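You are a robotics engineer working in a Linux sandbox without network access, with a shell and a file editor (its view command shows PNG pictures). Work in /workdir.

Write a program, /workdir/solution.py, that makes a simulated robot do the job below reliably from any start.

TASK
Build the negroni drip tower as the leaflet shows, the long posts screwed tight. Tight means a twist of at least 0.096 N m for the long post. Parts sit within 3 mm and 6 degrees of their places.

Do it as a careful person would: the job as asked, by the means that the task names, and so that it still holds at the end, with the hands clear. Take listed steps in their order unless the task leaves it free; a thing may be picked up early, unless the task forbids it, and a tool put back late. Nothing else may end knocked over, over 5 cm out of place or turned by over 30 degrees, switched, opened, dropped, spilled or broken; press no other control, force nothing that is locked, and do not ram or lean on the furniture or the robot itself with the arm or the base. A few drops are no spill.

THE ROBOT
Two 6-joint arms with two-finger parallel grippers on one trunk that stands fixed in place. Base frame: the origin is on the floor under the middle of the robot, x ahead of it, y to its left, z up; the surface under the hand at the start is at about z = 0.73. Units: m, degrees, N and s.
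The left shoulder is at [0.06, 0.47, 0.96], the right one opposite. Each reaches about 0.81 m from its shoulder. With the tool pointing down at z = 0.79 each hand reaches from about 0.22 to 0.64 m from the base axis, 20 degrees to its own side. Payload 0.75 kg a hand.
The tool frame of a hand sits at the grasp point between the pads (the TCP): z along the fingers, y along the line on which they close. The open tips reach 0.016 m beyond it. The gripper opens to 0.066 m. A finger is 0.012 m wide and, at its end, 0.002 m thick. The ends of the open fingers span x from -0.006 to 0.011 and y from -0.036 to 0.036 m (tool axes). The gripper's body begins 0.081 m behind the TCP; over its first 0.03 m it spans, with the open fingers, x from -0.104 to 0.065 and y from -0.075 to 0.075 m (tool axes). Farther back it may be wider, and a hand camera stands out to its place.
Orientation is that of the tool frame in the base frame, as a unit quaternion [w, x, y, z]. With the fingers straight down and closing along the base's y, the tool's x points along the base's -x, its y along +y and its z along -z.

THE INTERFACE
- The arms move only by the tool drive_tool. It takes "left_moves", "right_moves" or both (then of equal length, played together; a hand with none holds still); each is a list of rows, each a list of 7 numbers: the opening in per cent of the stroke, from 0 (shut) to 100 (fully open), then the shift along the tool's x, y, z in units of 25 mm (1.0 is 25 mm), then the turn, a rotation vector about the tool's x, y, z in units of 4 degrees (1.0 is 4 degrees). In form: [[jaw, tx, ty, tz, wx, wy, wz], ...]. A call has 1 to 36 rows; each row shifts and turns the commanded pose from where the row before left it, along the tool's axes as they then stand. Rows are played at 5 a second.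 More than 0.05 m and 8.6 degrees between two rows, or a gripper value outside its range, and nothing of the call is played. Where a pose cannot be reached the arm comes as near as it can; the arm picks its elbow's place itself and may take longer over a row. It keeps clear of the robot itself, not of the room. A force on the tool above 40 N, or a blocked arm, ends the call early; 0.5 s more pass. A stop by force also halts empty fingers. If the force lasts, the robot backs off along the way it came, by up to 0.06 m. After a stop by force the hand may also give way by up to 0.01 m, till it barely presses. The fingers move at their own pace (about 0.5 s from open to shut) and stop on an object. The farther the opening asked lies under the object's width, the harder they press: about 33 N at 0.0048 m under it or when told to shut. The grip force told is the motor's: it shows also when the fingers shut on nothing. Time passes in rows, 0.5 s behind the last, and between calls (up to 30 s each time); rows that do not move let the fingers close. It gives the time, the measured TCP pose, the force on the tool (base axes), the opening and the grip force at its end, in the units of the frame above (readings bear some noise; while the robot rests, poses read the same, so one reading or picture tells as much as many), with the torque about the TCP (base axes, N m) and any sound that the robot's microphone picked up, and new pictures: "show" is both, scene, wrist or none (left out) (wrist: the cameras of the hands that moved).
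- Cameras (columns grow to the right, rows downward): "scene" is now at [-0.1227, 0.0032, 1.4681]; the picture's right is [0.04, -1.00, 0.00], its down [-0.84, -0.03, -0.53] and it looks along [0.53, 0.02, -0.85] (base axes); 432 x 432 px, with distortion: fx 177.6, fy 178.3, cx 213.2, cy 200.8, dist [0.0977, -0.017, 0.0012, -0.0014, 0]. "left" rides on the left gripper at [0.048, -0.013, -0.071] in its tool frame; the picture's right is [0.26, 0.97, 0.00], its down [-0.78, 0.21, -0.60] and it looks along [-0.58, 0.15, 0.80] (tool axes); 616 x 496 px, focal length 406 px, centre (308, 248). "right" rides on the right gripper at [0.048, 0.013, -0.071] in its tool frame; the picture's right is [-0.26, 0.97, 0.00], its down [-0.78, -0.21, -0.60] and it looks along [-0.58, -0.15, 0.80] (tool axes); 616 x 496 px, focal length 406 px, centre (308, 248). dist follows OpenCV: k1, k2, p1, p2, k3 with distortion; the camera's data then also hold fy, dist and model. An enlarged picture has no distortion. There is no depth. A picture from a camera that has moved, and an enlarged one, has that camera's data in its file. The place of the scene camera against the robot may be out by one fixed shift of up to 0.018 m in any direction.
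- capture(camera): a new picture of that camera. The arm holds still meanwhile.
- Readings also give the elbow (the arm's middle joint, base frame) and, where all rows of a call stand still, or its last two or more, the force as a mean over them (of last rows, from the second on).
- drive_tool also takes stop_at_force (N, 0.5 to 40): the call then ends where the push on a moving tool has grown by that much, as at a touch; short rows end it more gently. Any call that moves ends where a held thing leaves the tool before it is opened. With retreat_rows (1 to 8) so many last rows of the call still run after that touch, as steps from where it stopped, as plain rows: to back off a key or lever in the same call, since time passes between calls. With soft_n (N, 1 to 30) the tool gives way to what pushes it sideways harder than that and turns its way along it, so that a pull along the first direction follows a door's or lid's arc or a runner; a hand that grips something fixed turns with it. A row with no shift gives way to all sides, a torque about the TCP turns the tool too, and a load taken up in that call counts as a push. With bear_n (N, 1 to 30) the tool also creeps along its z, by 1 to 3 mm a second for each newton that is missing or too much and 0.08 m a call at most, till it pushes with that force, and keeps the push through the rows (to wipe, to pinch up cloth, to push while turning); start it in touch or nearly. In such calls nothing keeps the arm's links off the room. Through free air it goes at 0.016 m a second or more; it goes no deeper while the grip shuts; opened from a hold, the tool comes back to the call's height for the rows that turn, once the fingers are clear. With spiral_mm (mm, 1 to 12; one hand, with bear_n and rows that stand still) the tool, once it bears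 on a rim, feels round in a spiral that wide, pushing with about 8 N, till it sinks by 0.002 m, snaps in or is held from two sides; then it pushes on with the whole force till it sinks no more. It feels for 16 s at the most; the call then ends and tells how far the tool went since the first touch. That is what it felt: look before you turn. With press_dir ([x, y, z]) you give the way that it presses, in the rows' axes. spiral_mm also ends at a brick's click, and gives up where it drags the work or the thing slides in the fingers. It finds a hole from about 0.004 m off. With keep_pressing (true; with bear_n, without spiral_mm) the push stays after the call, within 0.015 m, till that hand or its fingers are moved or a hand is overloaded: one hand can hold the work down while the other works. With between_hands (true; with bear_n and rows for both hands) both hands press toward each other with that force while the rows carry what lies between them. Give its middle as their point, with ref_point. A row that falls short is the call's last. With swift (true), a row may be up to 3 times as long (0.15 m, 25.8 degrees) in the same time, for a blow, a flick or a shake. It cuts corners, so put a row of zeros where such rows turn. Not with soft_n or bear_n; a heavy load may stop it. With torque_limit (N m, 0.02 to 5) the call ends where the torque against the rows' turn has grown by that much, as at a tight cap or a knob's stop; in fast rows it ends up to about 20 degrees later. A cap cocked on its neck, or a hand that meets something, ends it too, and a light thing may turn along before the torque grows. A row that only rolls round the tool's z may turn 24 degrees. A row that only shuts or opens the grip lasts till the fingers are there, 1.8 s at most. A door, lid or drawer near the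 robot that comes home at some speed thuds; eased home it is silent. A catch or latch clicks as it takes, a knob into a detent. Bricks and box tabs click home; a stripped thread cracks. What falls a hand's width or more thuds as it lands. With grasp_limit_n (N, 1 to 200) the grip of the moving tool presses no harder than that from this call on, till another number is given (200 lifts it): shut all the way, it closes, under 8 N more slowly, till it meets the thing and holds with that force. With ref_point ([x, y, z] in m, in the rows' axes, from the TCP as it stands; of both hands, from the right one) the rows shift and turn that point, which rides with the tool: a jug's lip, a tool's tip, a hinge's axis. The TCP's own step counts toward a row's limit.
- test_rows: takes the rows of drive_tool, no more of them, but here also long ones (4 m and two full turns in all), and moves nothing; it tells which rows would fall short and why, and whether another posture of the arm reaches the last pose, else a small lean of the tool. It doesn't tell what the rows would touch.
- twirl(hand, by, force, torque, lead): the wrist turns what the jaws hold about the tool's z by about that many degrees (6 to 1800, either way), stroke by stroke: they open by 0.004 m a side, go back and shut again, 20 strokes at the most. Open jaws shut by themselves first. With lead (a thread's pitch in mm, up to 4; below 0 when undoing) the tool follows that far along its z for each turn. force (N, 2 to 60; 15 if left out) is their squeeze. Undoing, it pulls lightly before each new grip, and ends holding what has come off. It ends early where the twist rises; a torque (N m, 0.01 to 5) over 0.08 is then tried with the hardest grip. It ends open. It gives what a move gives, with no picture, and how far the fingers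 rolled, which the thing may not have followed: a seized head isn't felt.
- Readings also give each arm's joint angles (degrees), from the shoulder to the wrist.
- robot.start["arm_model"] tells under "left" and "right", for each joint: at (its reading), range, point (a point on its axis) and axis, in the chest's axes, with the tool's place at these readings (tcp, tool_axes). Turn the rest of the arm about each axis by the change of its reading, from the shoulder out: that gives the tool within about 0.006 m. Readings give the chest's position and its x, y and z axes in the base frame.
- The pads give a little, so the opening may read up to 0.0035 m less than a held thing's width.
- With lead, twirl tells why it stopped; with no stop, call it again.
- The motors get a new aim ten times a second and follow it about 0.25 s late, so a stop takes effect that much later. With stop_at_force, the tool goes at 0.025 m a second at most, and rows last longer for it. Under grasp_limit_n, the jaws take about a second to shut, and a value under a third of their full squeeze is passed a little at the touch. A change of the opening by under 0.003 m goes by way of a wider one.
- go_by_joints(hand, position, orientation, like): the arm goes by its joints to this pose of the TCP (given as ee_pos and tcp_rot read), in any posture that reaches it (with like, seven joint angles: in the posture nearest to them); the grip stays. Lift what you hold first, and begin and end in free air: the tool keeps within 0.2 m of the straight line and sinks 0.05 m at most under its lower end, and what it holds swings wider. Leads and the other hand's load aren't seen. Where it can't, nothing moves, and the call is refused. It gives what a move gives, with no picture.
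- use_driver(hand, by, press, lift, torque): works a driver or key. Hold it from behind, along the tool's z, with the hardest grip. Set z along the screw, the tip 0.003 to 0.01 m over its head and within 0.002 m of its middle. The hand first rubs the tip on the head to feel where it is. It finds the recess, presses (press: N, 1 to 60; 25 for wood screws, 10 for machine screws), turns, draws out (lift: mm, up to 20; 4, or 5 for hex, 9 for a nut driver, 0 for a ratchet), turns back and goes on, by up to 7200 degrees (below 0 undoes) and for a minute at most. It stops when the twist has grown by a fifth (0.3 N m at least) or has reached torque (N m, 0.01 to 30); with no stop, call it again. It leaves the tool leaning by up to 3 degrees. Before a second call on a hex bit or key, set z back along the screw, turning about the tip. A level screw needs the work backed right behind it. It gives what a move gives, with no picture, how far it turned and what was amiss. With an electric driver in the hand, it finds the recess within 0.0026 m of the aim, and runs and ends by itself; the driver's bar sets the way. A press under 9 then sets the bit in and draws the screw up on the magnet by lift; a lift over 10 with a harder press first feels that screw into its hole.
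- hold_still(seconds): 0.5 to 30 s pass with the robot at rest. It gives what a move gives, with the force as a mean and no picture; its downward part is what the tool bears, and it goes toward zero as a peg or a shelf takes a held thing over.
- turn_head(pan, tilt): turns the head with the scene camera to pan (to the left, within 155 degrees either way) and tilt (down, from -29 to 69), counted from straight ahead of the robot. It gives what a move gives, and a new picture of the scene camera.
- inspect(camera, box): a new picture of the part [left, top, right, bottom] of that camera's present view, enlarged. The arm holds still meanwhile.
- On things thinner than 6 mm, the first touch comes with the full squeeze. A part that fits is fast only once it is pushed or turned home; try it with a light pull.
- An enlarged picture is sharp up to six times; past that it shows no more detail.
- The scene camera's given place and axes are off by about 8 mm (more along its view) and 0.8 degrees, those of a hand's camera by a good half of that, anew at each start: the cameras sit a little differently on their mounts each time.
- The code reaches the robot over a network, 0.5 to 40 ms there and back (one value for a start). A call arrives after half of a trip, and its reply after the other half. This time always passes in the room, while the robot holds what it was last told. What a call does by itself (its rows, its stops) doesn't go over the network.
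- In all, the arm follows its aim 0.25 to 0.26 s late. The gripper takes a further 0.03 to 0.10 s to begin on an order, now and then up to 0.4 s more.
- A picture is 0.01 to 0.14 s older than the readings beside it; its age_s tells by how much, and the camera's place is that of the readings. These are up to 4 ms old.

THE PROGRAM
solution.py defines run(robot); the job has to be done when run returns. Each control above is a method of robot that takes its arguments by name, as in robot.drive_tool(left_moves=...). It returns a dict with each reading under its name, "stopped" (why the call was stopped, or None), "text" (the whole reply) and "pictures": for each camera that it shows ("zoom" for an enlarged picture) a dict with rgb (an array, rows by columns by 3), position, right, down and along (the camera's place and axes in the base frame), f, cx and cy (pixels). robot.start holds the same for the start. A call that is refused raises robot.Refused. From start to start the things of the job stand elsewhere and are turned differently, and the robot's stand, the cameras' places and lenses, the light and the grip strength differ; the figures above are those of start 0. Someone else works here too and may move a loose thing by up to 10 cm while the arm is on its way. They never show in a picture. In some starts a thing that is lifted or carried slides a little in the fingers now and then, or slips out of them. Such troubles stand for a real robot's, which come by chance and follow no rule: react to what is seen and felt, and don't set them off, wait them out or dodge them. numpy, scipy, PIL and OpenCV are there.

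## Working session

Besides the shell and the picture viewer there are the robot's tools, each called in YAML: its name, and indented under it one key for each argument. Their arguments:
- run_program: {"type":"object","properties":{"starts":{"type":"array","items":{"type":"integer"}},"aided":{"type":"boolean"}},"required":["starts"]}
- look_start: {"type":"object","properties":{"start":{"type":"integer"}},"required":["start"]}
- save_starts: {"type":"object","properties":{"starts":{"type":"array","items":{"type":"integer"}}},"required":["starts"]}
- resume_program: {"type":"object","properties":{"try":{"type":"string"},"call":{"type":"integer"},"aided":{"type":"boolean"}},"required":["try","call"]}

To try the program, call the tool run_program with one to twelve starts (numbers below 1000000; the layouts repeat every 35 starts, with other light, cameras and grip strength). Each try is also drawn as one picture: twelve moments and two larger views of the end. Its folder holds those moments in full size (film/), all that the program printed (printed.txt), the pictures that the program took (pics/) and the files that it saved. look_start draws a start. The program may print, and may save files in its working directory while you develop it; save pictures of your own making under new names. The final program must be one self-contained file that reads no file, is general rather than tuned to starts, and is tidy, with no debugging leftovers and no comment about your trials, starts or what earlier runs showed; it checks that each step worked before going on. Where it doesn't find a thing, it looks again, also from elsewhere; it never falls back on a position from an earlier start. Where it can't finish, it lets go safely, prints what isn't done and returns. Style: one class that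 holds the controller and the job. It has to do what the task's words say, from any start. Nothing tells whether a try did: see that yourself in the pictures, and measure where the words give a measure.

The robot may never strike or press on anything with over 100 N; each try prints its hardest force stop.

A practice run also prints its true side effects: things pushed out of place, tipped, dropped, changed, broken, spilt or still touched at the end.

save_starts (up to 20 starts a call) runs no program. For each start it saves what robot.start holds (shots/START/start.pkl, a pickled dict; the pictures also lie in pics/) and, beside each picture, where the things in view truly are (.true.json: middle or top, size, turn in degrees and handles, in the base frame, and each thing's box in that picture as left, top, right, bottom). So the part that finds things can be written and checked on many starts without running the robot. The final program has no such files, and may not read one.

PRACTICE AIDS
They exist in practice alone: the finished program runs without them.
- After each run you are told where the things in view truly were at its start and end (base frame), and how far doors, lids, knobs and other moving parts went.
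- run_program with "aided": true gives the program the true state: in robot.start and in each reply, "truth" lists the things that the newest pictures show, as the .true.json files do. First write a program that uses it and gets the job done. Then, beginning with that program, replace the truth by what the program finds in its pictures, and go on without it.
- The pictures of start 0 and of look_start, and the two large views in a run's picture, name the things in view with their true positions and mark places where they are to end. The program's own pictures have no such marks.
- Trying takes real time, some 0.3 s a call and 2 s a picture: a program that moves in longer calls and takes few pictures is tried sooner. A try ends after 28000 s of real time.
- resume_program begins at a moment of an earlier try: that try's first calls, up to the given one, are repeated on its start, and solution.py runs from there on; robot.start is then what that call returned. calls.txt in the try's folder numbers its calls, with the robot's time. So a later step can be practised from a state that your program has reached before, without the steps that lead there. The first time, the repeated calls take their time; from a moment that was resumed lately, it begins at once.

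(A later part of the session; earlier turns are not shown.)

```bash
cd /workdir && cat src/g_job.py src/z_run.py
```

```text
    # ------------------------------------------------------------ the job

    def place(self, name, goal):
        """Sets a held thing into its goal and lets go of it. Gives the view after that."""
        hand = self.things[name].parent
        seat = self.hover(name, goal)
        for attempt in range(12):
            aside = np.sqrt(max(attempt - 1, 0)) * np.array([np.cos(2.4 * attempt), np.sin(2.4 * attempt)])
            swing = (8 if self.things[name].shape.round else 0.8) * DEG * (attempt > 0 or name not in ON_VALVE)
            height = self.lower(name, goal, seat, aside, swing)
            beside = norm(self.offset(name, goal, seat)[:2]) > 6
            if height < 3 + 0.35 * min(attempt, 6) and not beside if goal.parent else height < 4 + 2 * attempt:
                if not goal.parent:
                    seat[:2, 3] = self.where(name)[:2, 3]
                self.release(hand, goal.parent, seat)
                return self.hand_view(hand)
            self.slide(hand, shift(z=goal.depth + 16 - height) @ self.where(hand), free=False)
        raise Failure(f"the {name} does not go into its place")

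    def set_aside(self, name, goal):
        """Sets a held thing on the table and makes sure how it lies."""
        view = self.place(name, goal)
        self.doubt(name, [1 * DEG, 1 * DEG, 4 * DEG, 2, 2, 0.3])
        if (self.study(view, [name])[name] or 0.0) < 0.7 or tilt_of(self.where(name)) > 15 * DEG:
            self.examine(name)
        if self.things[name].lost:
            self.miss(name)

    def relocate(self, name, worth=np.inf):
        """Moves a part to a free spot, if that and its step from there cost less than this. Gives whether it did."""
        for other in self.resting_on(name):
            self.relocate(other)
        cost, goal = self.plan_relocation(name)
        if cost >= worth:
            return False
        plan = self.plan_move(name, self.picks(name, self.where(name)), goal)
        self.pick(name, plan)
        self.set_aside(name, goal)
        return True

    def push(self, name):
        """Pushes a part that cannot be gripped to a handier place. Gives whether there was a way to."""
        plan, before = self.plan_push(name), self.where(name)
        if plan:
            self.park(OTHER[plan.hand])
            self.arms[plan.hand].jaw = plan.jaw
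            self.travel(plan.hand, self.joints_at(plan.hand, plan.tool @ shift(z=-BACK)))
            self.look_before(plan.hand, name)
            tool = shift(*(self.where(name) - before)[:3, 3] * (1, 1, 0)) @ plan.tool
            self.slide(plan.hand, tool, pace=8)
            self.settle(plan.hand, tool, tolerance=1.0, tries=2)
            self.set_jaw(plan.hand, 0 if plan.pinch else plan.jaw)
            self.slide(plan.hand, shift(*plan.way + 2 * plan.pinch * UP) @ tool, pace=4, free=False)
            self.put(name, shift(*plan.way) @ self.where(name), np.zeros(6))
            self.set_jaw(plan.hand, plan.jaw)
            self.slide(plan.hand, self.where(plan.hand) @ shift(z=-BACK), free=False)
            self.lose(name)
            self.survey()
        return plan is not None

    def free_up(self, name):
        """Moves away the nearest loose neighbour that can be moved. Gives whether there was one."""
        loose = [other for other in self.waiting() if other not in (name, *SHELVES, *RACKED)]
        gaps = {other: self.nearness(name, self.where(name), [other]) for other in loose}
        return any(self.relocate(other) for other in sorted(loose, key=gaps.get) if gaps[other] < 70)

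    def dig_out(self, name):
        """Takes a top part off the tower again where a stray one is wedged beside it, and moves the stray one away."""
        for other in self.uncovered():
            if self.things[other].kind != "long post" and self.nearness(name, self.where(name), [other]) < 20:
                state = self.saved()
                self.put(other, self.where(other), [0.3 * DEG, 0.3 * DEG, 0, 0.5, 0.5, 0.3])
                if self.relocate(other):
                    return self.push(name) or self.relocate(name)
                self.restore(state)
        return False

    def plan_hook(self):
        """The hand, and its tool pose against the base's position, that drags the base to its site most easily.

        Pulling is easier than pushing, under which the soft arm leans on the base.
        """
        base, best = self.where("base"), (np.inf, None, None)
        for hand in SIDE:
            around = self.surroundings(hand, but=["base"], parked=True)
            distance, bearing = from_shoulder(hand, base[:3, 3])
            pushing = np.clip(from_shoulder(hand, self.site[:3, 3])[0] - distance, 0, 20) / 2
            for lean, swing, roll in itertools.product((0, 10, 20, 30, 38, 45), (0, -15, 15, -30, 30), (0, 90, -90, 180)):
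                if lean <= (45, 10, 25)[abs(roll) // 90] and (lean or not swing) and (abs(roll) != 90 or not lean):
                    hook = (turn(2, bearing + swing * DEG) @ shift(z=RECESS + 5 * np.sin(lean * DEG))
                            @ turn(1, np.pi - lean * DEG) @ turn(2, roll * DEG) @ shift(-PAD_X, 0, -PAD_TIP))
                    stops = [self.strain(hand, shift(*between(base, self.site, part)[:3, 3]) @ hook, LIFT)
                             for part in np.linspace(0, 1, 5)]
                    cost = pushing + (lean / 28) ** 2 + sum(strain for strain, _ in stops) / 3
                    if cost < best[0]:
                        cost += sum(self.crowding(hand, readings, 52, around) for _, readings in stops) / 3
                        best = min(best, (cost, hand, hook), key=lambda option: option[0])
        if best[1] is None:
            raise Failure("the base cannot be dragged")
        return best[1:]

    def drag(self):
        """Spreads the fingers in the base's recess and pulls the base to its site."""
        hand, hook = self.plan_hook()
        arm = self.arms[hand]

        def tool(height):
            return shift(*self.where("base")[:3, 3] + height * UP) @ hook

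        self.park(OTHER[hand])
        arm.jaw = 40
        self.travel(hand, self.joints_at(hand, tool(45)))
        self.look_before(hand, "base")
        self.slide(hand, tool(12), pace=6)
        self.settle(hand, tool(11), tolerance=1.2)
        aim = tool(-3)
        self.slide(hand, aim, pace=3, free=False)
        self.set_jaw(hand, OPEN)
        start, share = self.where(hand)[:3, 3], 1.0
        way = self.site[:3, 3] - self.where("base")[:3, 3]
        relief = np.clip(from_shoulder(hand, start + way)[0] - from_shoulder(hand, start)[0] + 8, 0, 14)
        aim = shift(z=relief) @ aim
        try:
            for _ in range(4 if arm.gap < 60 else 0):
                rest = (start + way - self.where(hand)[:3, 3]) * (1, 1, 0)
                if norm(rest) > 4:
                    aim, last = shift(*share * rest) @ aim, aim
                    self.follow(hand, self.line(hand, last, aim, 8), free=False)
                    share = 0.8
            self.follow(hand, [arm.q], free=False)
        except Failure:
            self.set_jaw(hand, 40)
            self.renew_command(hand)
        moved = (self.where(hand)[:3, 3] - start) * (1, 1, 0)
        self.put("base", shift(*moved) @ self.where("base"), [0, 0, 6 * DEG, 4, 4, 0])
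        self.set_jaw(hand, 40)
        self.slide(hand, shift(z=55) @ self.where(hand), free=False)
        view = self.look_at(self.where("base")[None, :3, 3], lambda way: way[2], "base", 290)
        if (self.observe(view, ["base"])["base"] or 0.0) < 0.42:
            self.miss("base")

    def bring_base(self):
        """Brings the base to where both arms can work on it, moving aside what is in its way."""
        self.choose_site()
        for near_enough in (12, 15, 20):
            if norm(self.site[:3, 3] - self.where("base")[:3, 3]) > near_enough:
                for name in self.in_the_way(self.site, self.clouds(self.waiting())):
                    if not (self.relocate(name) or self.free_up(name) and self.relocate(name)):
                        raise Failure(f"the {name} cannot be moved out of the base's way")
                self.drag()
        self.site = self.where("base")

    def look_ahead(self, names):
        """Moves those of the parts that the growing tower would put out of reach. Gives those still awkward."""
        awkward = []
        for name in [name for name in self.waiting() if name in names]:
            cost = self.cost_later(name, self.where(name))
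            if cost > AWKWARD and name not in (*SHELVES, *RACKED) and not self.relocate(name, worth=cost - 6):
                awkward += [name] if cost == np.inf else []
        return awkward

    def misfit(self, name):
        """How far a part is from its seat; 1 is as much as will do."""
        x, z, _ = SEATS[name]
        error = inverse(self.where("base") @ shift(x, 0, z)) @ self.where(name)
        yaw = 0 if self.things[name].shape.round else wrap(yaw_of(error), np.pi)
        loose = 3 if self.things[name].kind == "long post" else 1
        return max(norm(error[:2, 3]) / 2.5, abs(error[2, 3]) / 2.5 / loose, tilt_of(error) / (4 * DEG) / loose,
                   abs(yaw) / ASKEW)

    def put_home(self, name, deviations):
        """Takes a part to sit in its seat; a round one stays turned as it is."""
        (x, z, _), yaw = SEATS[name], yaw_of(inverse(self.where("base")) @ self.where(name))
        yaw -= 0 if self.things[name].shape.round else wrap(yaw, np.pi)
        self.put(name, shift(x, 0, z) @ turn(2, yaw), deviations, "base")

    def sight_knob(self):
        """Looks at the seated valve from its front. Gives the angle between its knob and the way that the label faces."""
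        for _ in range(4):
            self.put_home("valve", [0.2 * DEG, 0.2 * DEG, 1.5 * DEG, 0.6, 0.6, 0.2])
            frame = self.where("valve")
            view = self.look_at(apply(frame, ring(5, 28, 3, x=22)[0]),
                                lambda way: 0.7 * way @ frame[:3, 0] - abs(way[2] - 0.7), "valve")
            self.check_tower(view)
            self.find_knob(view, gain=4)
            if self.aim_knob(view) and abs(yaw_of(inverse(frame) @ self.where("valve"))) < 5 * DEG:
                break
        return abs(wrap(yaw_of(self.grasp_of("valve")) - 90 * DEG * self.label_side))

    def check_seat(self, name, view=None):
        """Makes sure that a part sits in its seat, with a new look where the given view leaves a doubt."""
        thing, spin = self.things[name], 1.5 * DEG * (name == "valve")
        for view in (view, None):
            self.put_home(name, [1.5 * DEG, 1.5 * DEG, spin, 0.8, 0.8, 2.0])
            view = view or self.look_at(apply(self.where(name), thing.shape.inside[:12]), lambda way: -abs(way[2] - 0.75), name)
            seen = (self.check_tower(view)[name] or 0.0) >= thing.shape.least_support
            if seen and self.misfit(name) < 1:
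                break
        if not seen:
            self.miss(name)
        misfit = self.misfit(name)
        if name == "valve" and (misfit < 1 or thing.reseated >= 3):
            misfit = max(misfit, self.sight_knob() / ASKEW)
        if misfit >= 1 and thing.reseated < (3 if misfit < 1.8 else 5):
            thing.reseated += 1
            self.put(name, self.where(name), [1 * DEG, 1 * DEG, spin, 1, 1, 1])
        else:
            if misfit >= 1.2:
                print(f"The {name} may not sit quite right.")
            self.put_home(name, [0.3 * DEG, 0.3 * DEG, spin, 0.4, 0.4, 0.2])

    def check_knob(self):
        """Takes the parts on the valve off again if two looks show that it has turned under them."""
        if any(self.sight_knob() < 1.6 * ASKEW for _ in range(2)):
            return
        if self.things["lid"].reseated >= 3:
            raise Hopeless("the valve's knob does not face the label")
        for name in reversed(ON_VALVE):
            self.things[name].reseated += 1
            self.put(name, self.where(name), [0.3 * DEG, 0.3 * DEG, 0, 0.5, 0.5, 0.3])
            if not self.relocate(name):
                raise Failure(f"the {name} cannot be taken off the valve")
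        self.check_seat("valve")

    def install(self, name):
        """Takes a part to its seat, after moving what hinders that."""
        for other in self.resting_on(name):
            self.relocate(other)
        for _ in range(6):
            plan = self.plan_move(name, self.picks(name, self.where(name)), self.seat_of(name))
            if plan:
                self.pick(name, plan)
                return self.check_seat(name, self.place(name, self.seat_of(name)))
            if not (self.relocate(name) or self.push(name) or self.free_up(name)):
                break
        self.dig_out(name)
        self.lose(name)
        raise Failure(f"there is no way to bring the {name} to its place")

    def roll(self, hand, angle, pace, **options):
        """Turns the wrist, clockwise seen from above and sinking a little. Gives the twist that it then bears."""
        arm = self.arms[hand]
        angles = np.linspace(0, angle, int(abs(angle) / pace) + 2)[1:]
        self.drive(hand, [shift(z=-0.4 * part) @ arm.command @ turn(2, part) for part in angles], **options)
        return -arm.torque @ arm.read[:3, 2]

    def screw_in(self, name):
        """Turns a long post in strokes till it is snug, then on till the pads slip with well over the twist asked for."""
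        x = SEATS[name][0]
        hand = self.screwing_hand(self.where("base"), x)[1]
        if hand is None:
            raise Failure(f"the {name} is out of reach")
        arm, snug = self.arms[hand], False

        def height_left():
            self.doubt(name, [0.4 * DEG, 0.4 * DEG, 0, 0.2, 0.2, 1.5], pivot=(x, 0, RECESS))
            self.doubt("base", [0, 0, 1 * DEG, 1, 1, 0])
            self.check_tower(self.hand_view(hand))
            return self.grasp_of(name)[2, 3] - SCREWED_HOME

        self.park(OTHER[hand])
        arm.jaw = 38
        self.travel(hand, self.joints_at(hand, self.over_post(hand, self.where("base"), x) @ shift(z=-BACK)))
        for count in range(16):
            height_left()
            tool = self.over_post(hand, self.where("base"), x)
            if count == 0:
                self.slide(hand, tool, pace=8)
            self.settle(hand, tool, tolerance=0.9, tries=3)
            self.set_jaw(hand, 0)
            if arm.gap < 14:
                self.miss(name)
            if snug:
                twist = np.mean([self.roll(hand, 10 * DEG, 12 * DEG) for _ in range(3)])
                snug = twist > 0.7 * SNUG
            else:
                self.roll(hand, STROKE, 15 * DEG, torque_limit=SNUG)
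                twist, snug = 0.0, not arm.exact
            if arm.gap < 14:
                raise Failure(f"the {name} has left the fingers")
            self.set_jaw(hand, 38)
            if not arm.exact:
                self.renew_command(hand)
            if twist > TIGHT and height_left() < 2.5:
                self.put(name, shift(x, 0, SCREWED_HOME), [0.1 * DEG, 0.1 * DEG, 0, 0.15, 0.15, 0.15], "base")
                self.things[name].tight = True
                self.slide(hand, self.where(hand) @ shift(z=-BACK), free=False)
                return
            self.roll(hand, -SIDE[hand] * arm.q[5] - STROKE / 2, 23 * DEG)
        raise Failure(f"the {name} does not get tight")

    def undone(self):
        return [name for name in SEATS if self.things[name].parent != "base"
                or self.things[name].kind == "long post" and not self.things[name].tight]

    def work(self):
        """Does all that is still to do."""
        if self.label_side is None:
            self.find_label()
        for name in self.waiting()[:1]:
            if self.misfit(name) < 2.5:
                self.check_seat(name)
        if len(self.waiting()) == len(SEATS):
            self.bring_base()
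        self.site, awkward = self.where("base"), self.waiting()
        while self.undone():
            name = self.undone()[0]
            awkward = self.look_ahead(awkward)
            if name in self.waiting():
                self.install(name)
            else:
                self.screw_in(name)

    def put_down(self, name):
        """Sets a held thing down on the table, upright if it can be, or else back where it was picked."""
        form, hand = self.things[name].shape, self.things[name].parent
        around, grasp = self.surroundings(hand), inverse(self.grasp_of(name))
        choices = [[shift(*spot) @ resting(form, tilt, yaw * DEG) for yaw in range(0, 360, 15)]
                   for tilt in (0, *form.leanings) for spot in self.free_spots(name)]
        for frames in choices + [self.things[name].hints[:1]]:
            goal = Record(parent=None, depth=0, frames=frames)
            if self.plan_place(name, hand, self.arms[hand].width, grasp, goal, around)[0] < 30:
                return self.set_aside(name, goal)
        raise Failure(f"there is no place to put the {name} down")

    def withdraw(self):
        """After a trouble: sees what the hands still hold, sets it down and gets them clear."""
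        self.take(self.robot.hold_still(seconds=0.5))
        for hand, arm in self.arms.items():
            if arm.held and arm.gap < arm.width - 6:
                self.lose(arm.held)
                arm.held = None
            if np.abs(arm.q - PARKED).max() > 4 * DEG:
                self.renew_command(hand)
                if not arm.held:
                    self.set_jaw(hand, arm.gap + (12 if arm.gap < arm.jaw + 3 else 16))
                tool = self.where(hand)
                away = shift(z=LIFT) @ tool if arm.held else tool @ shift(z=-BACK)
                if self.gaps(hand, arm.q, arm.gap, self.surroundings(hand), self.load(hand)).min() < 10:
                    self.slide(hand, away, pace=7, free=False)
            if arm.held:
                self.put_down(arm.held)
            self.park(hand)

    def build(self):
        """Does the job, taking stock anew after each trouble and at the end."""
        trouble, troubles = None, (Failure, self.robot.Refused, ValueError, IndexError, RuntimeError, cv2.error)
        hopeless = 0
        for _ in range(MOST_TROUBLES):
            try:
                self.withdraw()
                self.survey()
                if not self.undone():
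                    self.check_knob()
                if not self.undone():
                    self.withdraw()
                    print("The tower is built.")
                    return
                self.work()
            except troubles as error:
                trouble = error
                hopeless += isinstance(error, Hopeless)
                if hopeless == MOST_HOPELESS:
                    break
        try:
            self.withdraw()
        except troubles as error:
            print("The hands are not clear:", error)
        print(f"Not done: {', '.join(self.undone()) or 'the last check'} ({trouble})")


def run(robot):
    TowerBuilder(robot).build()
```

```bash
cd /workdir && cat src/d_hands.py
```

```text
    # ------------------------------------------------------------ planning grasps

    def grasps(self, name, start, width, lowest, top, upended=False):
        """Yields a cost, a key shared by grasps that differ only by a turn about the thing's axis, and a tool pose.

        A far or upended thing gets a finer choice, and under a lying one the fingertips stay off the table.
        """
        thing = self.things[name]
        flip = shift(z=thing.shape.height) @ turn(0, np.pi) if upended else np.eye(4)
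        start = start @ flip
        lying = tilt_of(start) > 15 * DEG
        fine = upended or min(from_shoulder(hand, start[:3, 3])[0] for hand in SIDE) > 670
        if thing.shape.round:
            turns = np.arange(0, 360, 7.5 if fine else 15) * DEG + lying * np.arctan2(start[2, 1], start[2, 0])
            keys = [(tilt, 0, 0, 0) for tilt in (0, 10, 20, 30, 40, 50, 60, 75, 90, 105, 120)]
            bands = (99, 12, 8.5) if fine else (12,)
            keys += [(tilt, 0, max(top - lowest - band, 0), 0) for band in bands
                     for tilt in (range(28, 66, 3) if fine else (35, 45, 55)) if band == 99 or top - lowest > band + 1]
        else:
            turns = (0, np.pi)
            variants = [(0, 0, 0), (-22, 0, 0), (22, 0, 0), (0, 5, 0), (0, 3, -5), (0, 3, 5), (0, 3, -10), (0, 3, 10)]
            keys = [(tilt, *variant) for tilt in (0, 10, 20, 30, 40) for variant in variants]
        keys = sorted({(way * tilt, *variant) for tilt, *variant in keys for way in (-1, 1)})
        for key in keys:
            tilt, along, higher, lean = key
            cos, corner = max(np.cos(tilt * DEG), 0), 5 * abs(np.sin(tilt * DEG))
            floor = lowest + higher
            depth = np.clip((top - 2 - floor - corner) / max(cos, 0.6), 4, 12 if cos > 0.5 else 7)
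            if lying:
                depth = min(depth, max(4.0, (width / 2 - 3 - 5.5 * cos) / max(corner / 5, 0.1)))
            height = min(floor + depth * cos + corner, top - 1) if cos > 0.4 else (floor + top) / 2
            pad = shift(0 if thing.kind == "long post" else -PAD_X, 0, depth - PAD_TIP)
            cost = (tilt / 28) ** 2 + (tilt > 0) + abs(along) / 12 + min(higher, 5) + abs(lean) / 2
            for angle in turns:
                knob_hidden = 1 + np.cos(angle) + (90 if upended else 6) * np.sin(angle) ** 4 if name == "valve" else 0
                yield (cost + knob_hidden, (*key, upended), flip @ turn(2, angle) @ shift(along, 0, height)
                       @ turn(1, np.pi + tilt * DEG) @ turn(0, lean * DEG) @ pad)

    def strain(self, hand, tool, rise):
        """How awkward it is to work at this tool pose, lift from it and draw back; with the joint readings."""
        readings = []
        for frame in (tool, shift(z=rise) @ tool, tool @ shift(z=-BACK)):
            readings.append(self.joints_at(hand, frame))
            if joint_room(readings[-1]) < -2 * DEG or np.abs(readings[-1] - readings[0]).max() > 50 * DEG:
                return np.inf, None
        q = readings[0] / DEG
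        tight = max(0, 22 - min(joint_room(reading) for reading in readings) / DEG)
        return (tight / 11) ** 2 + (max(0, 60 - q[2]) / 20) ** 2 + (q[3] / 50) ** 2 + (q[5] / 130) ** 2, readings

    def crowding(self, hand, readings, jaw, around):
        gaps = [self.gaps(hand, q, jaw, around) for q in readings]
        if min(gap.min() for gap in gaps) < 4:
            return np.inf
        return sum((np.maximum(16 - gap, 0) ** 2 / 70 + np.maximum(7 - gap, 0) ** 2 / 2).sum() for gap in gaps)

    def plan_place(self, name, hand, width, grasp, goal, around):
        """The cost of the easiest of a goal's poses for a thing held so, and that pose.

        A thing that is laid down is turned about its axis so that the fingers stay level.
        """
        frames, points = goal.frames, self.things[name].shape.points
        if tilt_of(frames[0]) > 15 * DEG:
            spins = [turn(2, np.arctan2(grasp[0, 1], grasp[1, 1]) + half) for half in (0, np.pi)]
            spin = min(spins, key=lambda spin: (frames[0] @ spin @ grasp)[2, 2])
            rise = apply(frames[0], points)[:, 2].min() - apply(frames[0] @ spin, points)[:, 2].min()
            frames = [shift(z=rise) @ frame @ spin for frame in frames]
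        options = [(*self.strain(hand, frame @ grasp, goal.depth + HOVER), frame) for frame in frames
                   if (frame @ grasp)[2, 2] < -0.2]
        best = np.inf, None
        for cost, readings, frame in sorted(options, key=lambda option: option[0]):
            if cost >= best[0]:
                break
            cost += self.crowding(hand, readings, opening_for(width), around)
            if cost < best[0]:
                best = cost, frame
        return best

    def picks(self, name, start):
        """The ways within reach to grip a thing at this pose, the easiest first. Their crowding is left open."""
        form, result = self.things[name].shape, []
        for grip in form.grips + form.head_grips * bool(tilt_of(start) > UPENDED):
            for hand, (cost, key, grasp) in itertools.product(SIDE, self.grasps(name, start, *grip)):
                tool = start @ grasp
                strain, readings = self.strain(hand, tool, LIFT) if abs(tool[2, 1]) < 0.35 and tool[2, 2] < -0.2 else (0, None)
                if readings:
                    result.append(Record(cost=cost + strain + 10 * abs(tool[2, 1]), hand=hand, width=grip[0], grasp=grasp,
                                         key=(hand, grip[0], key), readings=readings, crowding=None))
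        return sorted(result, key=lambda pick: pick.cost)

    def plan_move(self, name, picks, goal, least=np.inf):
        """The best of these picks to take a thing to a goal, with the whole cost; None where none costs less than this."""
        own = surround([cloud(self.things[name].shape.points)])
        around = {hand: self.surroundings(hand, but=[name], parked=True) for hand in SIDE}
        best, placings = None, {}
        for pick in picks:
            hand, width, grasp = pick.hand, pick.width, pick.grasp
            if pick.cost + (pick.crowding or 0) >= least:
                continue
            if pick.key not in placings or len(goal.frames) <= 2:
                free = min(body_gaps(body, grasp, own)[0] for body in HAND) >= 4
                placings[pick.key] = self.plan_place(name, hand, width, grasp, goal, around[hand])[0] if free else np.inf
            cost = pick.cost + placings[pick.key]
            if cost < least:
                if pick.crowding is None:
                    pick.crowding = self.crowding(hand, pick.readings, opening_for(width), around[hand])
                if cost + pick.crowding < least:
                    least = cost + pick.crowding
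                    best = Record(cost=least, hand=hand, grasp=grasp, width=width)
        return best

    # ------------------------------------------------------------ looking

    def study(self, view, names):
        """Fits these things to a view, and then the others that it shows. Gives the support of all."""
        support = self.observe(view, names)
        return self.observe(view, self.known(but=names)) | support

    def refit(self, view, names, loosen, ways, good):
        """Fits things as they were and, unless that fit is good, again with their pose loosened in these ways.

        Each way comes with the gain by which it has to do better. Gives the support, and whether the things have moved.
        """
        before, best = self.saved(), (self.observe(view, names), False, self.saved())
        for way, gain in ways:
            if mean_support(best[0], good) < good:
                self.restore(before)
                loosen(way)
                moved = self.observe(view, names)
                if any(moved.values()) and mean_support(moved, good) > max(mean_support(best[0], good) + gain, 0.42):
                    best = moved, True, self.saved()
        self.restore(best[2])
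        return best[:2]

    def check_grip(self, view, name):
        """Fits a held thing. Gives whether it has slid in the fingers, as a post may do by a long way."""
        def loosen(sunk):
            self.put(name, self.grasp_of(name) @ shift(z=-sunk), SLID, self.things[name].parent, pivot=(PAD_X, 0, 8))

        ways = [(0, 0.07)] + [(sunk, 0.12) for sunk in (9, 18, 27, 36) if name in RACKED]
        return self.refit(view, [name], loosen, ways, good=0.93)[1]

    def tower(self):
        return [name for name, thing in self.things.items() if "base" in (name, thing.parent)]

    def uncovered(self):
        """The parts in the tower that have no other above them."""
        parts = [name for name in SEATS if self.things[name].parent == "base"]
        return [name for k, name in enumerate(parts)
                if not any(name in SHELVES or other in SHELVES or SEATS[other][0] == SEATS[name][0] for other in parts[k + 1:])]

    def check_tower(self, view):
        """Fits the tower, which may have crept a little or been pushed. Gives the support of its parts."""
        self.doubt("base", CREPT)
        support = self.refit(view, self.tower(), lambda way: self.doubt("base", way), [(PUSHED, 0.12)], good=0.7)[0]
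        held = self.arms[view.camera].held
        through_glass = held and self.things[held].shape.glass
        if max((value for value in support.values() if value is not None), default=1.0) < (0.18 if through_glass else 0.35):
            self.miss("base")
        return support

    def viewpoints(self, hand, point, distances, count):
        """Yields joint readings at which the hand's camera looks at a point, with the camera's place."""
        bearing = from_shoulder(hand, point)[1]
        for sideways, outward, roll in self.random.normal((0, -10, 0), (22, 25, 75), (count, 3)) * DEG:
            aim = turn(2, bearing) @ turn(0, sideways) @ turn(1, np.pi - outward) @ turn(2, roll) @ CAMERA_ON_HAND[hand]
            camera = pose(aim[:3, :3], point) @ turn(0, 9 * DEG) @ shift(z=-self.random.uniform(*distances)) @ turn(0, -9 * DEG)
            q = self.joints_at(hand, camera @ inverse(CAMERA_ON_HAND[hand]))
            if joint_room(q) > 4 * DEG and abs(q[3]) < 70 * DEG and unit(camera[:3, 3] - point)[2] > 0.45:
                yield q, camera[:3, 3]

    def free_views(self, options, margin):
        """Yields those of the options (merit, hand, joint readings, ...) where the arm has room, the best first."""
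        around = {hand: self.surroundings(hand, parked=True) for hand in SIDE}
        for option in sorted(options, key=lambda option: -option[0]):
            hand, q = option[1:3]
            if links(hand, q)[-1][0, 3] > 170 and self.gaps(hand, q, OPEN, around[hand]).min() > margin + 10:
                yield option

    def visit(self, options, margin):
        """Goes to the best free one of the options and gives the view from there."""
        for _, hand, q in self.free_views(options, margin):
            self.park(OTHER[hand])
            self.arms[hand].jaw = OPEN
            self.travel(hand, q, margin)
            return self.hand_view(hand)
        raise Failure("there is no free place to look from")

    def look_at(self, points, merit, name=None, distance=210):
        """A view of some points of a thing, from about this distance. The merit rates the direction to the camera."""
        centre = points.mean(0)
        options = [(merit(unit(eye - centre)) - np.abs(q - self.arms[hand].q).max() / 15 - farther / 100, hand, q, eye)
                   for hand in SIDE for farther, count in ((0, 900), (60, 300), (120, 300))
                   for q, eye in self.viewpoints(hand, centre, distance + farther + np.array([-28, 30]), count)]
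        view = self.visit([(rating - 2 * self.screened(eye, points, name)[1].mean(), hand, q)
                           for rating, hand, q, eye in itertools.islice(self.free_views(options, 28), 150)], 28)
        self.observe(view, self.boards(), least=0.6)
        return view

    def boards(self):
        return [name for name in self.known(but=["leaflet"]) if not self.things[name].shape.round]

    def replay(self, hand, state, shots):
        """Fits the boards afresh to views, each with its joint readings. Gives the mean support and the unknowns."""
        arm, supports = self.arms[hand], []
        self.restore(state)
        now = arm.q
        for view, arm.q in shots:
            self.forget(arm.jitter, JITTER)
            supports.append(mean_support(self.observe(view, self.boards()), 0.0))
        arm.q = now
        return np.mean(supports), self.mean

    def calibrate(self, hand):
        """Looks at the boards from the places that tell most about the errors of the arm and its camera.

        A wrong first fit would mislead all later ones, so each view gets its turn as the first.
        """
        before, shots = self.saved(), []
        for _ in range(7):
            options = []
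            for name in set(self.boards()) - {"shelf rest"}:
                frame, change = self.locate(name)
                centre = frame @ shift(z=self.things[name].shape.height)
                for q, _ in self.viewpoints(hand, centre[:3, 3], (200, 340), 300 if name == "base" else 120):
                    rows = adjoint(inverse(centre)) @ (change - self.locate_camera(hand, q)[1])
                    rows /= np.array([0.4 * DEG] * 3 + [0.7] * 3)[:, None]
                    gain = np.linalg.slogdet(np.eye(6) + rows @ self.covariance @ rows.T)[1]
                    options.append((gain - np.abs(q - self.arms[hand].q).max() / 3 + (name == "base"), hand, q))
            shots.append((self.visit(options, 55), self.arms[hand].q))
            fits = [self.replay(hand, before, shots[k:] + shots[:k]) for k in range(len(shots))]
            best_mean = max(fits, key=lambda fit: fit[0])[1]
            self.replay(hand, (best_mean, *before[1:]), shots)

    # ------------------------------------------------------------ picking and placing

    def look_before(self, hand, name):
        """Makes sure, from close by, that a thing is still there, unless it has just been found again at this very place."""
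        thing = self.things[name]
        found_again = any(norm((hint - self.where(name))[:3, 3]) < 6 for hint in thing.hints[:1])
        self.doubt(name, [0, 0, 0 if thing.shape.round else 0.5 * DEG, 1.5, 1.5, 0])
        support = self.study(self.hand_view(hand), [name])[name]
        if support is not None and support < thing.shape.least_support and not found_again:
            self.miss(name)

    def pick(self, name, plan):
        """Looks at a thing from close by, grips it and lifts it."""
        hand, grasp, arm = plan.hand, plan.grasp, self.arms[plan.hand]
        self.park(OTHER[hand])
        arm.width, arm.jaw = plan.width, opening_for(plan.width)
        self.travel(hand, self.joints_at(hand, self.where(name) @ grasp @ shift(z=-BACK)))
        self.look_before(hand, name)
        tool = self.where(name) @ grasp
        self.slide(hand, tool @ shift(z=-0.6 * BACK))
        self.slide(hand, tool, pace=8)
        self.settle(hand, tool, tolerance=0.9, tries=3)
        self.grip(name, hand)
        self.slide(hand, shift(z=LIFT) @ self.where(hand), pace=7, free=False)

    def grip(self, name, hand):
        """Shuts the fingers on a thing, which they centre and more or less square between them."""
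        arm, thing = self.arms[hand], self.things[name]
        self.set_jaw(hand, 0)
        if not -5 < arm.gap - arm.width < 2.5:
            self.set_jaw(hand, opening_for(arm.width))
            self.miss(name)
        frame, across = inverse(self.where(hand)) @ self.where(name), np.array([0.0, 1.0, 0.0])
        pad = apply(inverse(frame), (PAD_X, 0, 8))
        touch = pad * ((0, 0, 1) if thing.shape.round else (1, 0, 1))
        side = unit(frame[1, :3] * (1, 1, 0)) if thing.shape.round else across * np.sign(frame[1, 1])
        squaring = np.cross(frame[:3, :3] @ side, across)
        squared = nudge([*squaring, 0, 0, 0]) @ frame
        squared[:3, 3] += apply(frame, touch) * (1, 0, 1) - apply(squared, touch)
        thing.hints = [self.where(name)]
        self.put(name, squared, np.add(IN_HAND, [*0.6 * np.abs(squaring), 0, 0, 0]), hand, pivot=(PAD_X, 0, 8))
        if name == "valve":
            spin = thing.index[2]
            self.covariance[spin, spin] += (4 * DEG) ** 2
        arm.held = name

    def release(self, hand, parent, frame):
        """Opens the fingers and draws the hand back. The thing is taken to rest in its parent at this pose."""
        arm, name = self.arms[hand], self.arms[hand].held
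        self.put(name, frame, [0.4 * DEG, 0.4 * DEG, 0, 0.6, 0.6, 0.4], parent)
        arm.held = None
        self.set_jaw(hand, opening_for(arm.width))
        self.slide(hand, self.where(hand) @ shift(z=-BACK), pace=8, free=False)

    def tool_for(self, name, frame):
        """The tool pose that brings a held thing to this pose."""
        return frame @ inverse(self.grasp_of(name))

    def carry_low(self, name, frame):
        """Keeps a held thing near the table on its way to the foot of the tower, so that it could not fall far."""
        hand, form = self.things[name].parent, self.things[name].shape
        around, away = self.surroundings(hand), (self.where(name) - frame)[:3, 3] * (1, 1, 0)
        for height, distance, swing in itertools.product((40, 65), (110, 140, 170), (0, -25, 25)):
            via = shift(*apply(turn(2, swing * DEG), distance * unit(away))) @ frame
            via[2, 3] += TABLE + height - apply(via, form.points)[:, 2].min()
            q = self.joints_at(hand, self.tool_for(name, via))
            if norm(away) > distance + 50 and frame[2, 3] > via[2, 3] + 30 and joint_room(q) > 0:
                if self.gaps(hand, q, self.arms[hand].gap, around, self.load(hand)).min() > 24:
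                    return self.travel(hand, q, margin=18)

    def hover(self, name, goal):
        """Carries a held thing to just above its goal. Gives the pose it is to get, within the goal's parent."""
        hand, before = self.things[name].parent, self.where(name)
        self.check_grip(self.hand_view(hand), name)
        sunk = (before - self.where(name))[2, 3]
        if sunk > 10:
            self.slide(hand, shift(z=sunk) @ self.where(hand), pace=7, free=False)
        grasp = inverse(self.grasp_of(name))
        for fall in (0,) if goal.parent else (0, 4, 9):
            raised = Record(depth=goal.depth, frames=[shift(z=fall) @ frame for frame in goal.frames])
            frame = self.plan_place(name, hand, self.arms[hand].width, grasp, raised, self.surroundings(hand))[1]
            if frame is not None:
                break
        else:
            raise Failure(f"the {name} cannot be set down as it is held")
        seat = inverse(self.where(goal.parent)) @ frame
        self.things[name].hints.append(frame)
        if goal.parent:
            self.carry_low(name, frame)
        self.travel(hand, self.joints_at(hand, shift(z=goal.depth + HOVER) @ self.tool_for(name, frame)))
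        return seat

    def lower(self, name, goal, seat, aside, swing):
        """Lines a held thing up over its seat by sight and lets it down. Gives how much too high it stays.

        While it enters, it is swung to and fro about its axis, so that it slides down the chamfers.
        """
        hand = self.things[name].parent

        def tool(height, angle=0.0):
            return self.tool_for(name, shift(*aside, height) @ self.where(goal.parent) @ seat @ turn(2, angle))

        while swing > 0.2 * DEG and min(joint_room(self.joints_at(hand, tool(0, way * swing))) for way in (-1, 1)) < 0:
            swing /= 2
        for height in (13, 7) if goal.parent else (13,):
            view = self.hand_view(hand)
            slid = self.check_grip(view, name)
            if goal.parent:
                self.check_tower(view)
            if slid:
                self.slide(hand, tool(goal.depth + 18), pace=5)
            self.slide(hand, tool(goal.depth + height), pace=5)
        for height in (5, 4, 3.5, 3) if goal.parent else ():
            if height < 5 and norm(self.offset(name, goal, seat)[:2] - aside) < 0.6:
                break
            self.follow(hand, [self.joints_at(hand, tool(goal.depth + height))])
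        height = self.offset(name, goal, seat)[2]
        for _ in range(5):
            entering = height > goal.depth - 5 and goal.parent
            end = max(min(goal.depth, height) - 7, -3) if entering else -3
            rows = 16 if entering and swing else int((height - end) / 3) + 1
            path = [tool(height + (end - height) * k / rows, bool(entering) * swing * np.sin(k * np.pi / 4))
                    for k in range(1, rows + 1)]
            self.follow(hand, [self.joints_at(hand, frame) for frame in path], free=False)
            self.check_grip(self.hand_view(hand), name)
            last, (*aside, height) = height, self.offset(name, goal, seat)
            if height < 1.8 or height > last - 1 or not goal.parent:
                break
        return height

    def offset(self, name, goal, seat):
        return (self.where(name) - self.where(goal.parent) @ seat)[:3, 3]
```

```bash
cd /workdir && sed -n 1,449p src/a_geometry.py | grep -n "chamber\|reservoir\|^SEATS\|^ON_VALVE\|^ASKEW\|MOST_" ; OMP_NUM_THREADS=1 timeout 500 python3 dev/y9.py; cat dev/y8.py
```

```text
421:    "chamber": shape("glass", turned(
424:    "reservoir": shape("glass", turned(
435:SEATS = {"long post 1": (-SPAN, 20, 6), "long post 2": (SPAN, 20, 6), "flask": (0, 20, 6), "funnel": (0, 70, 16),
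436:         "dark shelf": (0, 138, 26), "chamber": (0, 127, 21), "basket": (0, 157, 27), "spreader": (0, 188, 6),
438:         "finial 1": (-SPAN, 234, 12), "finial 2": (SPAN, 234, 12), "valve": (0, 215, 19), "reservoir": (0, 244, 13),
443:MOST_TROUBLES, MOST_HOPELESS = 14, 3
449:TIPPY, ON_VALVE = ("reservoir", "valve", "funnel"), ("reservoir", "lid")
20 037_start18 391 side -0.04 tip 0.76 0.02 stem 0.134 0.007
21 037_start18 393 side 0.04 tip 0.54 0.02 stem 0.171 0.005
22 037_start18 395 side -0.05 tip 0.69 0.02 stem 0.085 0.010
23 037_start18 397 side 0.03 tip 1.04 0.01 stem 0.051 0.007
37 038_start3 155 side 0.13 tip 1.21 0.02 stem 0.336 0.082
38 038_start3 158 side 0.36 tip 0.16 0.02 stem 0.372 0.018
39 038_start3 160 side -0.06 tip 1.27 0.00 stem 0.229 0.017
40 038_start3 219 side -0.08 tip 0.93 0.01 stem 0.293 0.008
41 038_start3 221 side 0.08 tip 0.04 0.06 stem 0.020 0.082
42 038_start3 223 side -0.16 tip 1.02 0.01 stem 0.251 0.010
43 038_start3 225 side 0.06 tip 0.02 0.11 stem 0.031 0.016
59 041_start57 403 side -0.13 tip 1.18 0.21 stem 0.295 0.217
60 041_start57 405 side 0.08 tip 0.89 0.10 stem 0.210 0.016
62 041_start57 442 side -0.08 tip 1.10 0.02 stem 0.297 0.147
63 041_start57 452 side 0.53 tip 0.35 0.02 stem 0.254 0.022
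64 041_start57 454 side -0.06 tip 0.85 0.04 stem 0.127 0.022
65 041_start57 456 side 0.03 tip 0.80 0.03 stem 0.122 0.010
66 041_start57 458 side -0.02 tip 0.67 0.05 stem 0.152 0.019
70 042_start70 392 side -0.04 tip 1.07 0.02 stem 0.205 0.029
71 042_start70 394 side 0.04 tip 0.78 0.01 stem 0.089 0.019
72 042_start70 396 side -0.04 tip 0.66 0.01 stem 0.132 0.014
73 042_start70 402 side 0.51 tip 0.34 0.11 stem 0.439 0.314
74 042_start70 404 side -0.04 tip 1.14 0.01 stem 0.158 0.009
95 049_start31 376 side -0.07 tip 0.94 0.01 stem 0.067 0.005
96 049_start31 378 side 0.04 tip 0.58 0.00 stem 0.168 0.012
380 side -0.38 tip 1.22 0.29 stem 0.462 0.007
386 side -0.23 tip 0.98 0.02 stem 0.182 0.009
390 side -0.20 tip 1.46 0.25 stem 0.167 0.010
393 side -0.20 tip 1.58 0.19 stem 0.178 0.055
399 side -0.20 tip 1.58 0.91 stem 0.172 0.267
404 side -0.37 tip 1.48 0.11 stem 0.994 0.024
exec(open('/workdir/dev/vl.py').read())
import re
cases={}
for log in sorted(glob.glob('/workdir/runs/0[34]*/log.txt')):
    run=log.split('/')[-2]
    for m in re.finditer(r'ex (\d+) (chamber|reservoir|flask) \[([^]]*)\] err\[([^]]*)\] t(\d+)/(\d+)(.*)',open(log).read()):
        if not 55<int(m[6])<125 or 'old' in m[7]: continue
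        true=np.array(m[3].split(),float)-np.array(m[4].split(),float);N=int(m[1])
        for n in range(N-7,N+1):
            if os.path.exists(f'/workdir/runs/{run}/vw/after{n:04d}.pkl') and os.path.exists(f'/workdir/runs/{run}/vw/{n:04d}.pkl'): cases[run,n,m[2]]=true
out=[]
for (run,n,name),true in cases.items():
    try: b,v=vload(f'{run}/vw/{n:04d}.pkl',True)
    except Exception as e: continue
    if b.things[name].lost or v.camera=='scene' or not 50*DEG<tilt_of(b.where(name))<130*DEG or not b.in_view(v,name): continue
    e=norm((apply(b.where(name),b.things[name].shape.centre)-true)[:2])
    if e<35: out.append((run,n,name,e))
pickle.dump(out,open('/tmp/glass.pkl','wb'));print(len(out));ims=[]
for run,n,name,e in out:
    b,v=vload(f'{run}/vw/{n:04d}.pkl',True);C=b.locate_camera(v.camera)[0];c=apply(b.where(name),b.things[name].shape.centre)
    u=project(v,C,c);z=1.7/(v.f/norm(C[:3,3]-c))
    im=cv2.getRectSubPix(draw(b,v,[],.6,z),(190,190),tuple(map(float,u*z)));p=(project(v,C,b.where(name)[:3,3])-u)*z+95;cv2.circle(im,tuple(p.astype(int)),3,(255,0,0),-1)
    cv2.putText(im,f'{len(ims)} {name[0]} {e:.0f}',(3,15),0,.5,(255,255,0),2);ims.append(im)
ims+=[0*ims[0]]*(-len(ims)%10)
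cv2.imwrite('/tmp/b.png',np.vstack([np.hstack(ims[i:i+10]) for i in range(0,len(ims),10)])[...,::-1])
```

```bash
cd /workdir && sed -n 395,449p src/a_geometry.py; cat dev/vl.py; grep -n "^def sample" -A12 src/a_geometry.py; grep -n "^def turned" -A22 src/a_geometry.py
```

```text
        [(10.3, 12), (10.3, 124), (3, 150)]), grips=[(20.6, 88, 124)]),
    "short post": shape("dark wood", turned(
        [(0, 16), (5, 16), (5, 0), (10.3, 0), (10.3, 76), (5, 76), (5, 95.5), (3, 98), (0, 98)],
        [(10.3, 0), (10.3, 17), (10.3, 76), (3, 98)]), grips=[(20.6, 24, 60)]),
    "finial": shape("brass", turned(
        [(0, 13), (5, 13), (5, 0), (9, 0), (9, 19.5), (6.7, 24), (3, 26), (0, 26)], [(9, 0)]), grips=[(18, 4, 19.5)]),
    "funnel": shape("copper", turned(
        [(0, 0), (8, 0), (8, 16), (15.5, 16), (15.5, 31.5), (15, 32), (12.5, 32), (12.5, 20), (5, 18), (5, 5), (0, 5)],
        [(15.5, 31.5), (12.5, 32), (5, 18)]), grips=[(31, 18, 31.5)]),
    "basket": shape("steel", turned(
        [(0, 0), (20, 0), (20, 27), (23.7, 27), (23.7, 36.5), (23.2, 37), (17.5, 37), (16, 35.5), (16, 28), (0, 28)],
        [(23.7, 36.5), (17.5, 37)]), grips=[(47.4, 29.5, 36.5)]),
    "spreader": shape("china", turned(
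        [(0, 0), (15.5, 0), (15.5, 6), (23.5, 6), (23.5, 14), (22.5, 15), (0, 15)], [(23.5, 14)]), grips=[(47, 8, 14)]),
    "valve": shape("brass", turned(
        [(0, 0), (3, 0), (6.5, 6), (6.5, 20), (14.7, 20), (14.7, 42.3), (14, 43), (12.5, 43), (10.5, 41), (10.5, 30), (0, 30)],
        [(14.7, 42.3), (10.5, 41)]), turned(
        [(0, 0), (2, 0), (2, 7), (4.3, 7), (4.3, 10.3), (0, 10.3)], [(4.3, 10.3)],
        frame=shift(14.5, 0, 24) @ turn(1, np.pi / 2)), grips=[(29.4, 30, 42)]),
    "lid": shape("dark wood", turned(
        [(0, 0), (23.5, 0), (23.5, 6), (27.7, 6), (27.7, 11), (26.7, 12), (7, 12), (7, 24.5), (5.5, 26), (0, 26)],
        [(27.7, 11), (7, 12), (7, 24.5)]), grips=[(14, 14.5, 24.5)]),
    "flask": shape("glass", turned(
        [(0, 0), (27, 0), (27, 40), (24, 48), (12, 56), (12, 66), (9, 66), (0, 60)], [(12, 66), (9.5, 66)],
        [(27.2, 17.6), (27.2, 27.6), (27.2, 37.6)], [(10.5, 66, True)], [(27, 0), (27, 40), (24, 48)]),
        grips=[(54, 16, 40), (24, 57, 66)]),
    "chamber": shape("glass", turned(
        [(0, 0), (17.5, 0), (17.5, 21), (24, 21), (24, 57), (21, 57), (21, 22), (0, 22)], [(24, 57), (21, 57)],
        [(24.2, 34.5), (24.2, 46.5)], [(22.5, 57, True), (23.5, 23, False), (17, 23, True)]), grips=[(48, 33, 57)]),
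    "reservoir": shape("glass", turned(
        [(0, 0), (10, 0), (10, 13), (27, 24), (27, 61), (24, 61), (24, 25), (0, 15)], [(27, 61), (24, 61)],
        [(27.2, 34.5), (27.2, 43.5), (27.2, 52.5)], [(25.5, 61, True), (26.5, 25, False)]), grips=[(54, 34, 61)]),
    "rack": shape("pale wood", board(230, 60, 22)),
    "long block": shape("pale wood", board(240, 70, 28, [(-85, 8.5, 0), (-10, 18, 0), (75, 10.5, 0)])),
    "small block": shape("pale wood", board(60, 60, 28, [(0, 8, 0)])),
    "shelf rest": shape("pale wood", *(board(14, 168, 14, frame=shift(x)) for x in (-40, 40)), board(66, 14, 8)),
    "leaflet": shape("paper", board(424, 304, 4, frame=turn(0, 60 * DEG) @ shift(y=152))),
}

# The leaflet's steps: each part with its seat on the base (x, z), and how deep it goes in.
SEATS = {"long post 1": (-SPAN, 20, 6), "long post 2": (SPAN, 20, 6), "flask": (0, 20, 6), "funnel": (0, 70, 16),
         "dark shelf": (0, 138, 26), "chamber": (0, 127, 21), "basket": (0, 157, 27), "spreader": (0, 188, 6),
         "short post 1": (-SPAN, 148, 16), "short post 2": (SPAN, 148, 16), "pale shelf": (0, 224, 22),
         "finial 1": (-SPAN, 234, 12), "finial 2": (SPAN, 234, 12), "valve": (0, 215, 19), "reservoir": (0, 244, 13),
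         "lid": (0, 297.5, 7)}
SCREWED_HOME, RAIL, RECESS = 14.0, 14.0, 20.0
STROKE, SNUG, TIGHT = 300 * DEG, 0.1, 0.14
AWKWARD, UPENDED, ASKEW = 15.0, 115 * DEG, 3.2 * DEG
MOST_TROUBLES, MOST_HOPELESS = 14, 3
SHELVES = ("dark shelf", "pale shelf")
RACKED = {"long post 1": (-90, 10), "long post 2": (-30, 10), "short post 1": (30, 22), "short post 2": (90, 22)}
SHAPES["full rack"] = shape("pale wood", *SHAPES["rack"].pieces, *(
    Record(**vars(SHAPES[name[:-2]].pieces[0]) | {"frame": shift(x, 0, z)}) for name, (x, z) in RACKED.items()))
FIXTURES = ("leaflet", "rack", "shelf rest", "long block", "small block")
TIPPY, ON_VALVE = ("reservoir", "valve", "funnel"), ("reservoir", "lid")
import sys;sys.path.insert(0,'/workdir/dev')
exec(open('/workdir/dev/lib.py').read())
class R0:
    def __init__(s): s.start=pickle.load(open('/workdir/shots/0/start.pkl','rb'))
def vload(pat,after=False):
    f=sorted(glob.glob('/workdir/runs/'+pat))[0];v,m,c,t,arms,scene,to=pickle.load(open(f,'rb'))
    b=TowerBuilder(R0());v.rgb=cv2.imdecode(v.png,1);v.rgb=v.rgb[...,::-1].copy() if getattr(v,'jpg',0) else v.rgb;c=c.astype(float);v.image=colours(v.rgb)
    for x in t.values(): x.shape=SHAPES[x.kind];x.decoys=[]
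    b.restore((m,c,t));b.arms=arms;b.scene=scene
    b.table_rays=to;b.label_side=-1
    if after:
        m,t=pickle.load(open(os.path.dirname(f)+'/after'+os.path.basename(f)[:4]+'.pkl','rb'))
        for x in t.values(): x.shape=SHAPES[x.kind]
        b.restore((m,c,t))
    return b,v
import os
def ps(T): return f"[{T[0,3]:.1f} {T[1,3]:.1f} {T[2,3]:.1f} y{yaw_of(T)/DEG:.0f} t{tilt_of(T)/DEG:.1f}]"
def crop(b,v,im,name,half=130,zoom=1):
    u=project(v,b.locate_camera(v.camera)[0],apply(b.where(name),b.things[name].shape.centre))*zoom
    return cv2.getRectSubPix(im,(2*half,2*half),tuple(map(float,u)))
def sload(pat):
    f=sorted(glob.glob('/workdir/runs/'+pat))[0];b=TowerBuilder(R0());b.__dict__.update(pickle.load(open(f,'rb')))
    for t in b.things.values(): t.shape=SHAPES[t.kind];t.decoys=getattr(t,'decoys',[])
    for a in b.arms.values():
        if len(a.stand)==3: a.stand=np.r_[b.new_state([0,0,0]),a.stand]
    return b
def who(b,hand,q,jaw,n=None,load=()):
    R=[];B=b.bodies(hand,q,jaw);B+=[(body,B[2][1]@f) for body,f in load]
    for k,(body,frame) in enumerate(B):
        x,_,z=apply(frame,body.points).T
        R.append((round((z-TABLE).min()),k,'table'));R.append((round(np.maximum(z-PLATE_TOP,x-PLATE_FRONT).min()),k,'plate'))
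        for m,c in b.clouds([m for m in b.known(but=[n]) if b.things[m].parent!=hand]).items(): R.append((round(body_gaps(body,frame,c)[0]),k,m))
    return sorted(R)[:2]
def best_grasps(b,n,top=4):
    R=[]
    for hand,grip in itertools.product(SIDE,b.things[n].shape.grips):
        ar=b.surroundings(hand,but=[n],parked=True);jaw=opening_for(grip[0])
        for cost,key,g in b.grasps(n,b.where(n),*grip):
            T=b.where(n)@g;qs=[b.joints_at(hand,F) for F in (T,shift(z=LIFT)@T,T@shift(z=-BACK))];room=min(joint_room(q) for q in qs)/DEG
            if room>-6 and abs(qs[0][3])<1.3 and T[2,2]<-.2 and abs(T[2,1])<.35:
                G=[b.gaps(hand,q,jaw,ar).min() for q in qs];R.append((min(room+2,min(G)-4),round(room,1),hand,key,np.round(qs[0]/DEG),np.round(G),jaw,qs[int(np.argmin(G))]))
    for r in sorted(R,key=lambda r:-r[0])[:top]: print('  ',*r[1:-1],who(b,r[2],r[-1],r[-2],n))
213:def turned(profile, creases=(), bands=(), rims=(), shoulder=(), frame=np.eye(4)):
214-    """A solid of revolution with its visible circles (radius, height).
215-
216-    Glass has painted bands, rims that show from afar as dark lines on the near side or all round,
217-    and perhaps a shoulder whose contour shows from above.
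218-    """
219-    profile = np.array(profile, float)
220-    radius, height = profile.max(0)
221-    section = np.vstack([profile, profile[::-1] * (-1, 1)])
222-    filled = np.zeros((int((height + 16) / GRID), int((radius + 16) / GRID)), np.uint8)
223-    cv2.fillPoly(filled, [np.round((section + 8) / GRID).astype(np.int32)], 1)
224-    field = (cv2.distanceTransform(1 - filled, cv2.DIST_L2, 3) - cv2.distanceTransform(filled, cv2.DIST_L2, 3)) * GRID
225-    return Record(round=True, profile=profile, creases=creases, bands=bands, rims=rims, shoulder=shoulder,
226-                  field=field, frame=frame)
227-
228-
229-def board(length, width, height, holes=(), frame=np.eye(4)):
230-    """A box lying along x, with holes (x, radius, chamfer) along its middle line."""
231-    return Record(round=False, size=np.array([length, width, height], float), holes=holes, bands=(), frame=frame)
232-
233-
234-def ring(radius, height, step, x=0.0):
235-    angles = np.linspace(0, 2 * np.pi, max(10, int(2 * np.pi * radius / step)), endpoint=False)
--
247:def turned_edges(piece, eye, step, close):
248-    """Yields points, tangents and the look of the piece's edges, as seen from the eye."""
249-    profile, glass = piece.profile, bool(piece.bands)
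250-    normals = unit(np.diff(profile, axis=0)[:, ::-1] * (1, -1))
251-    distance, bearing = np.hypot(eye[0], eye[1]), np.arctan2(eye[1], eye[0])
252-
253-    def facing(normal, points):
254-        outward = unit(points * (1, 1, 0))
255-        return ((normal[0] * outward + normal[1] * UP) * unit(eye - points)).sum(1)
256-
257-    def near_side(radius, height, whole=False):
258-        points, tangents = ring(radius, height, step)
259-        near = (facing((1, 0), points) > 0) | whole
260-        return points[near], tangents[near]
261-
262-    side_on = eye[2] - profile[:, 1].max() / 2 < 0.45 * distance
263-    end_on = distance - profile[:, 0].max() < 0.24 * (eye[2] - 30)
264-    for radius, height in () if end_on and piece.shoulder else piece.bands:
265-        for depth in (0, 2) if close else (1.0 if side_on else 0.5,):
266-            yield *near_side(radius, height - depth), EDGE if close else BRIGHT_LINE
267-    for radius, height, whole in piece.rims if not close else ():
268-        yield *near_side(radius, height, whole and not side_on), DARK_LINE
269-    for radius, height in piece.creases if close or not glass else ():
```

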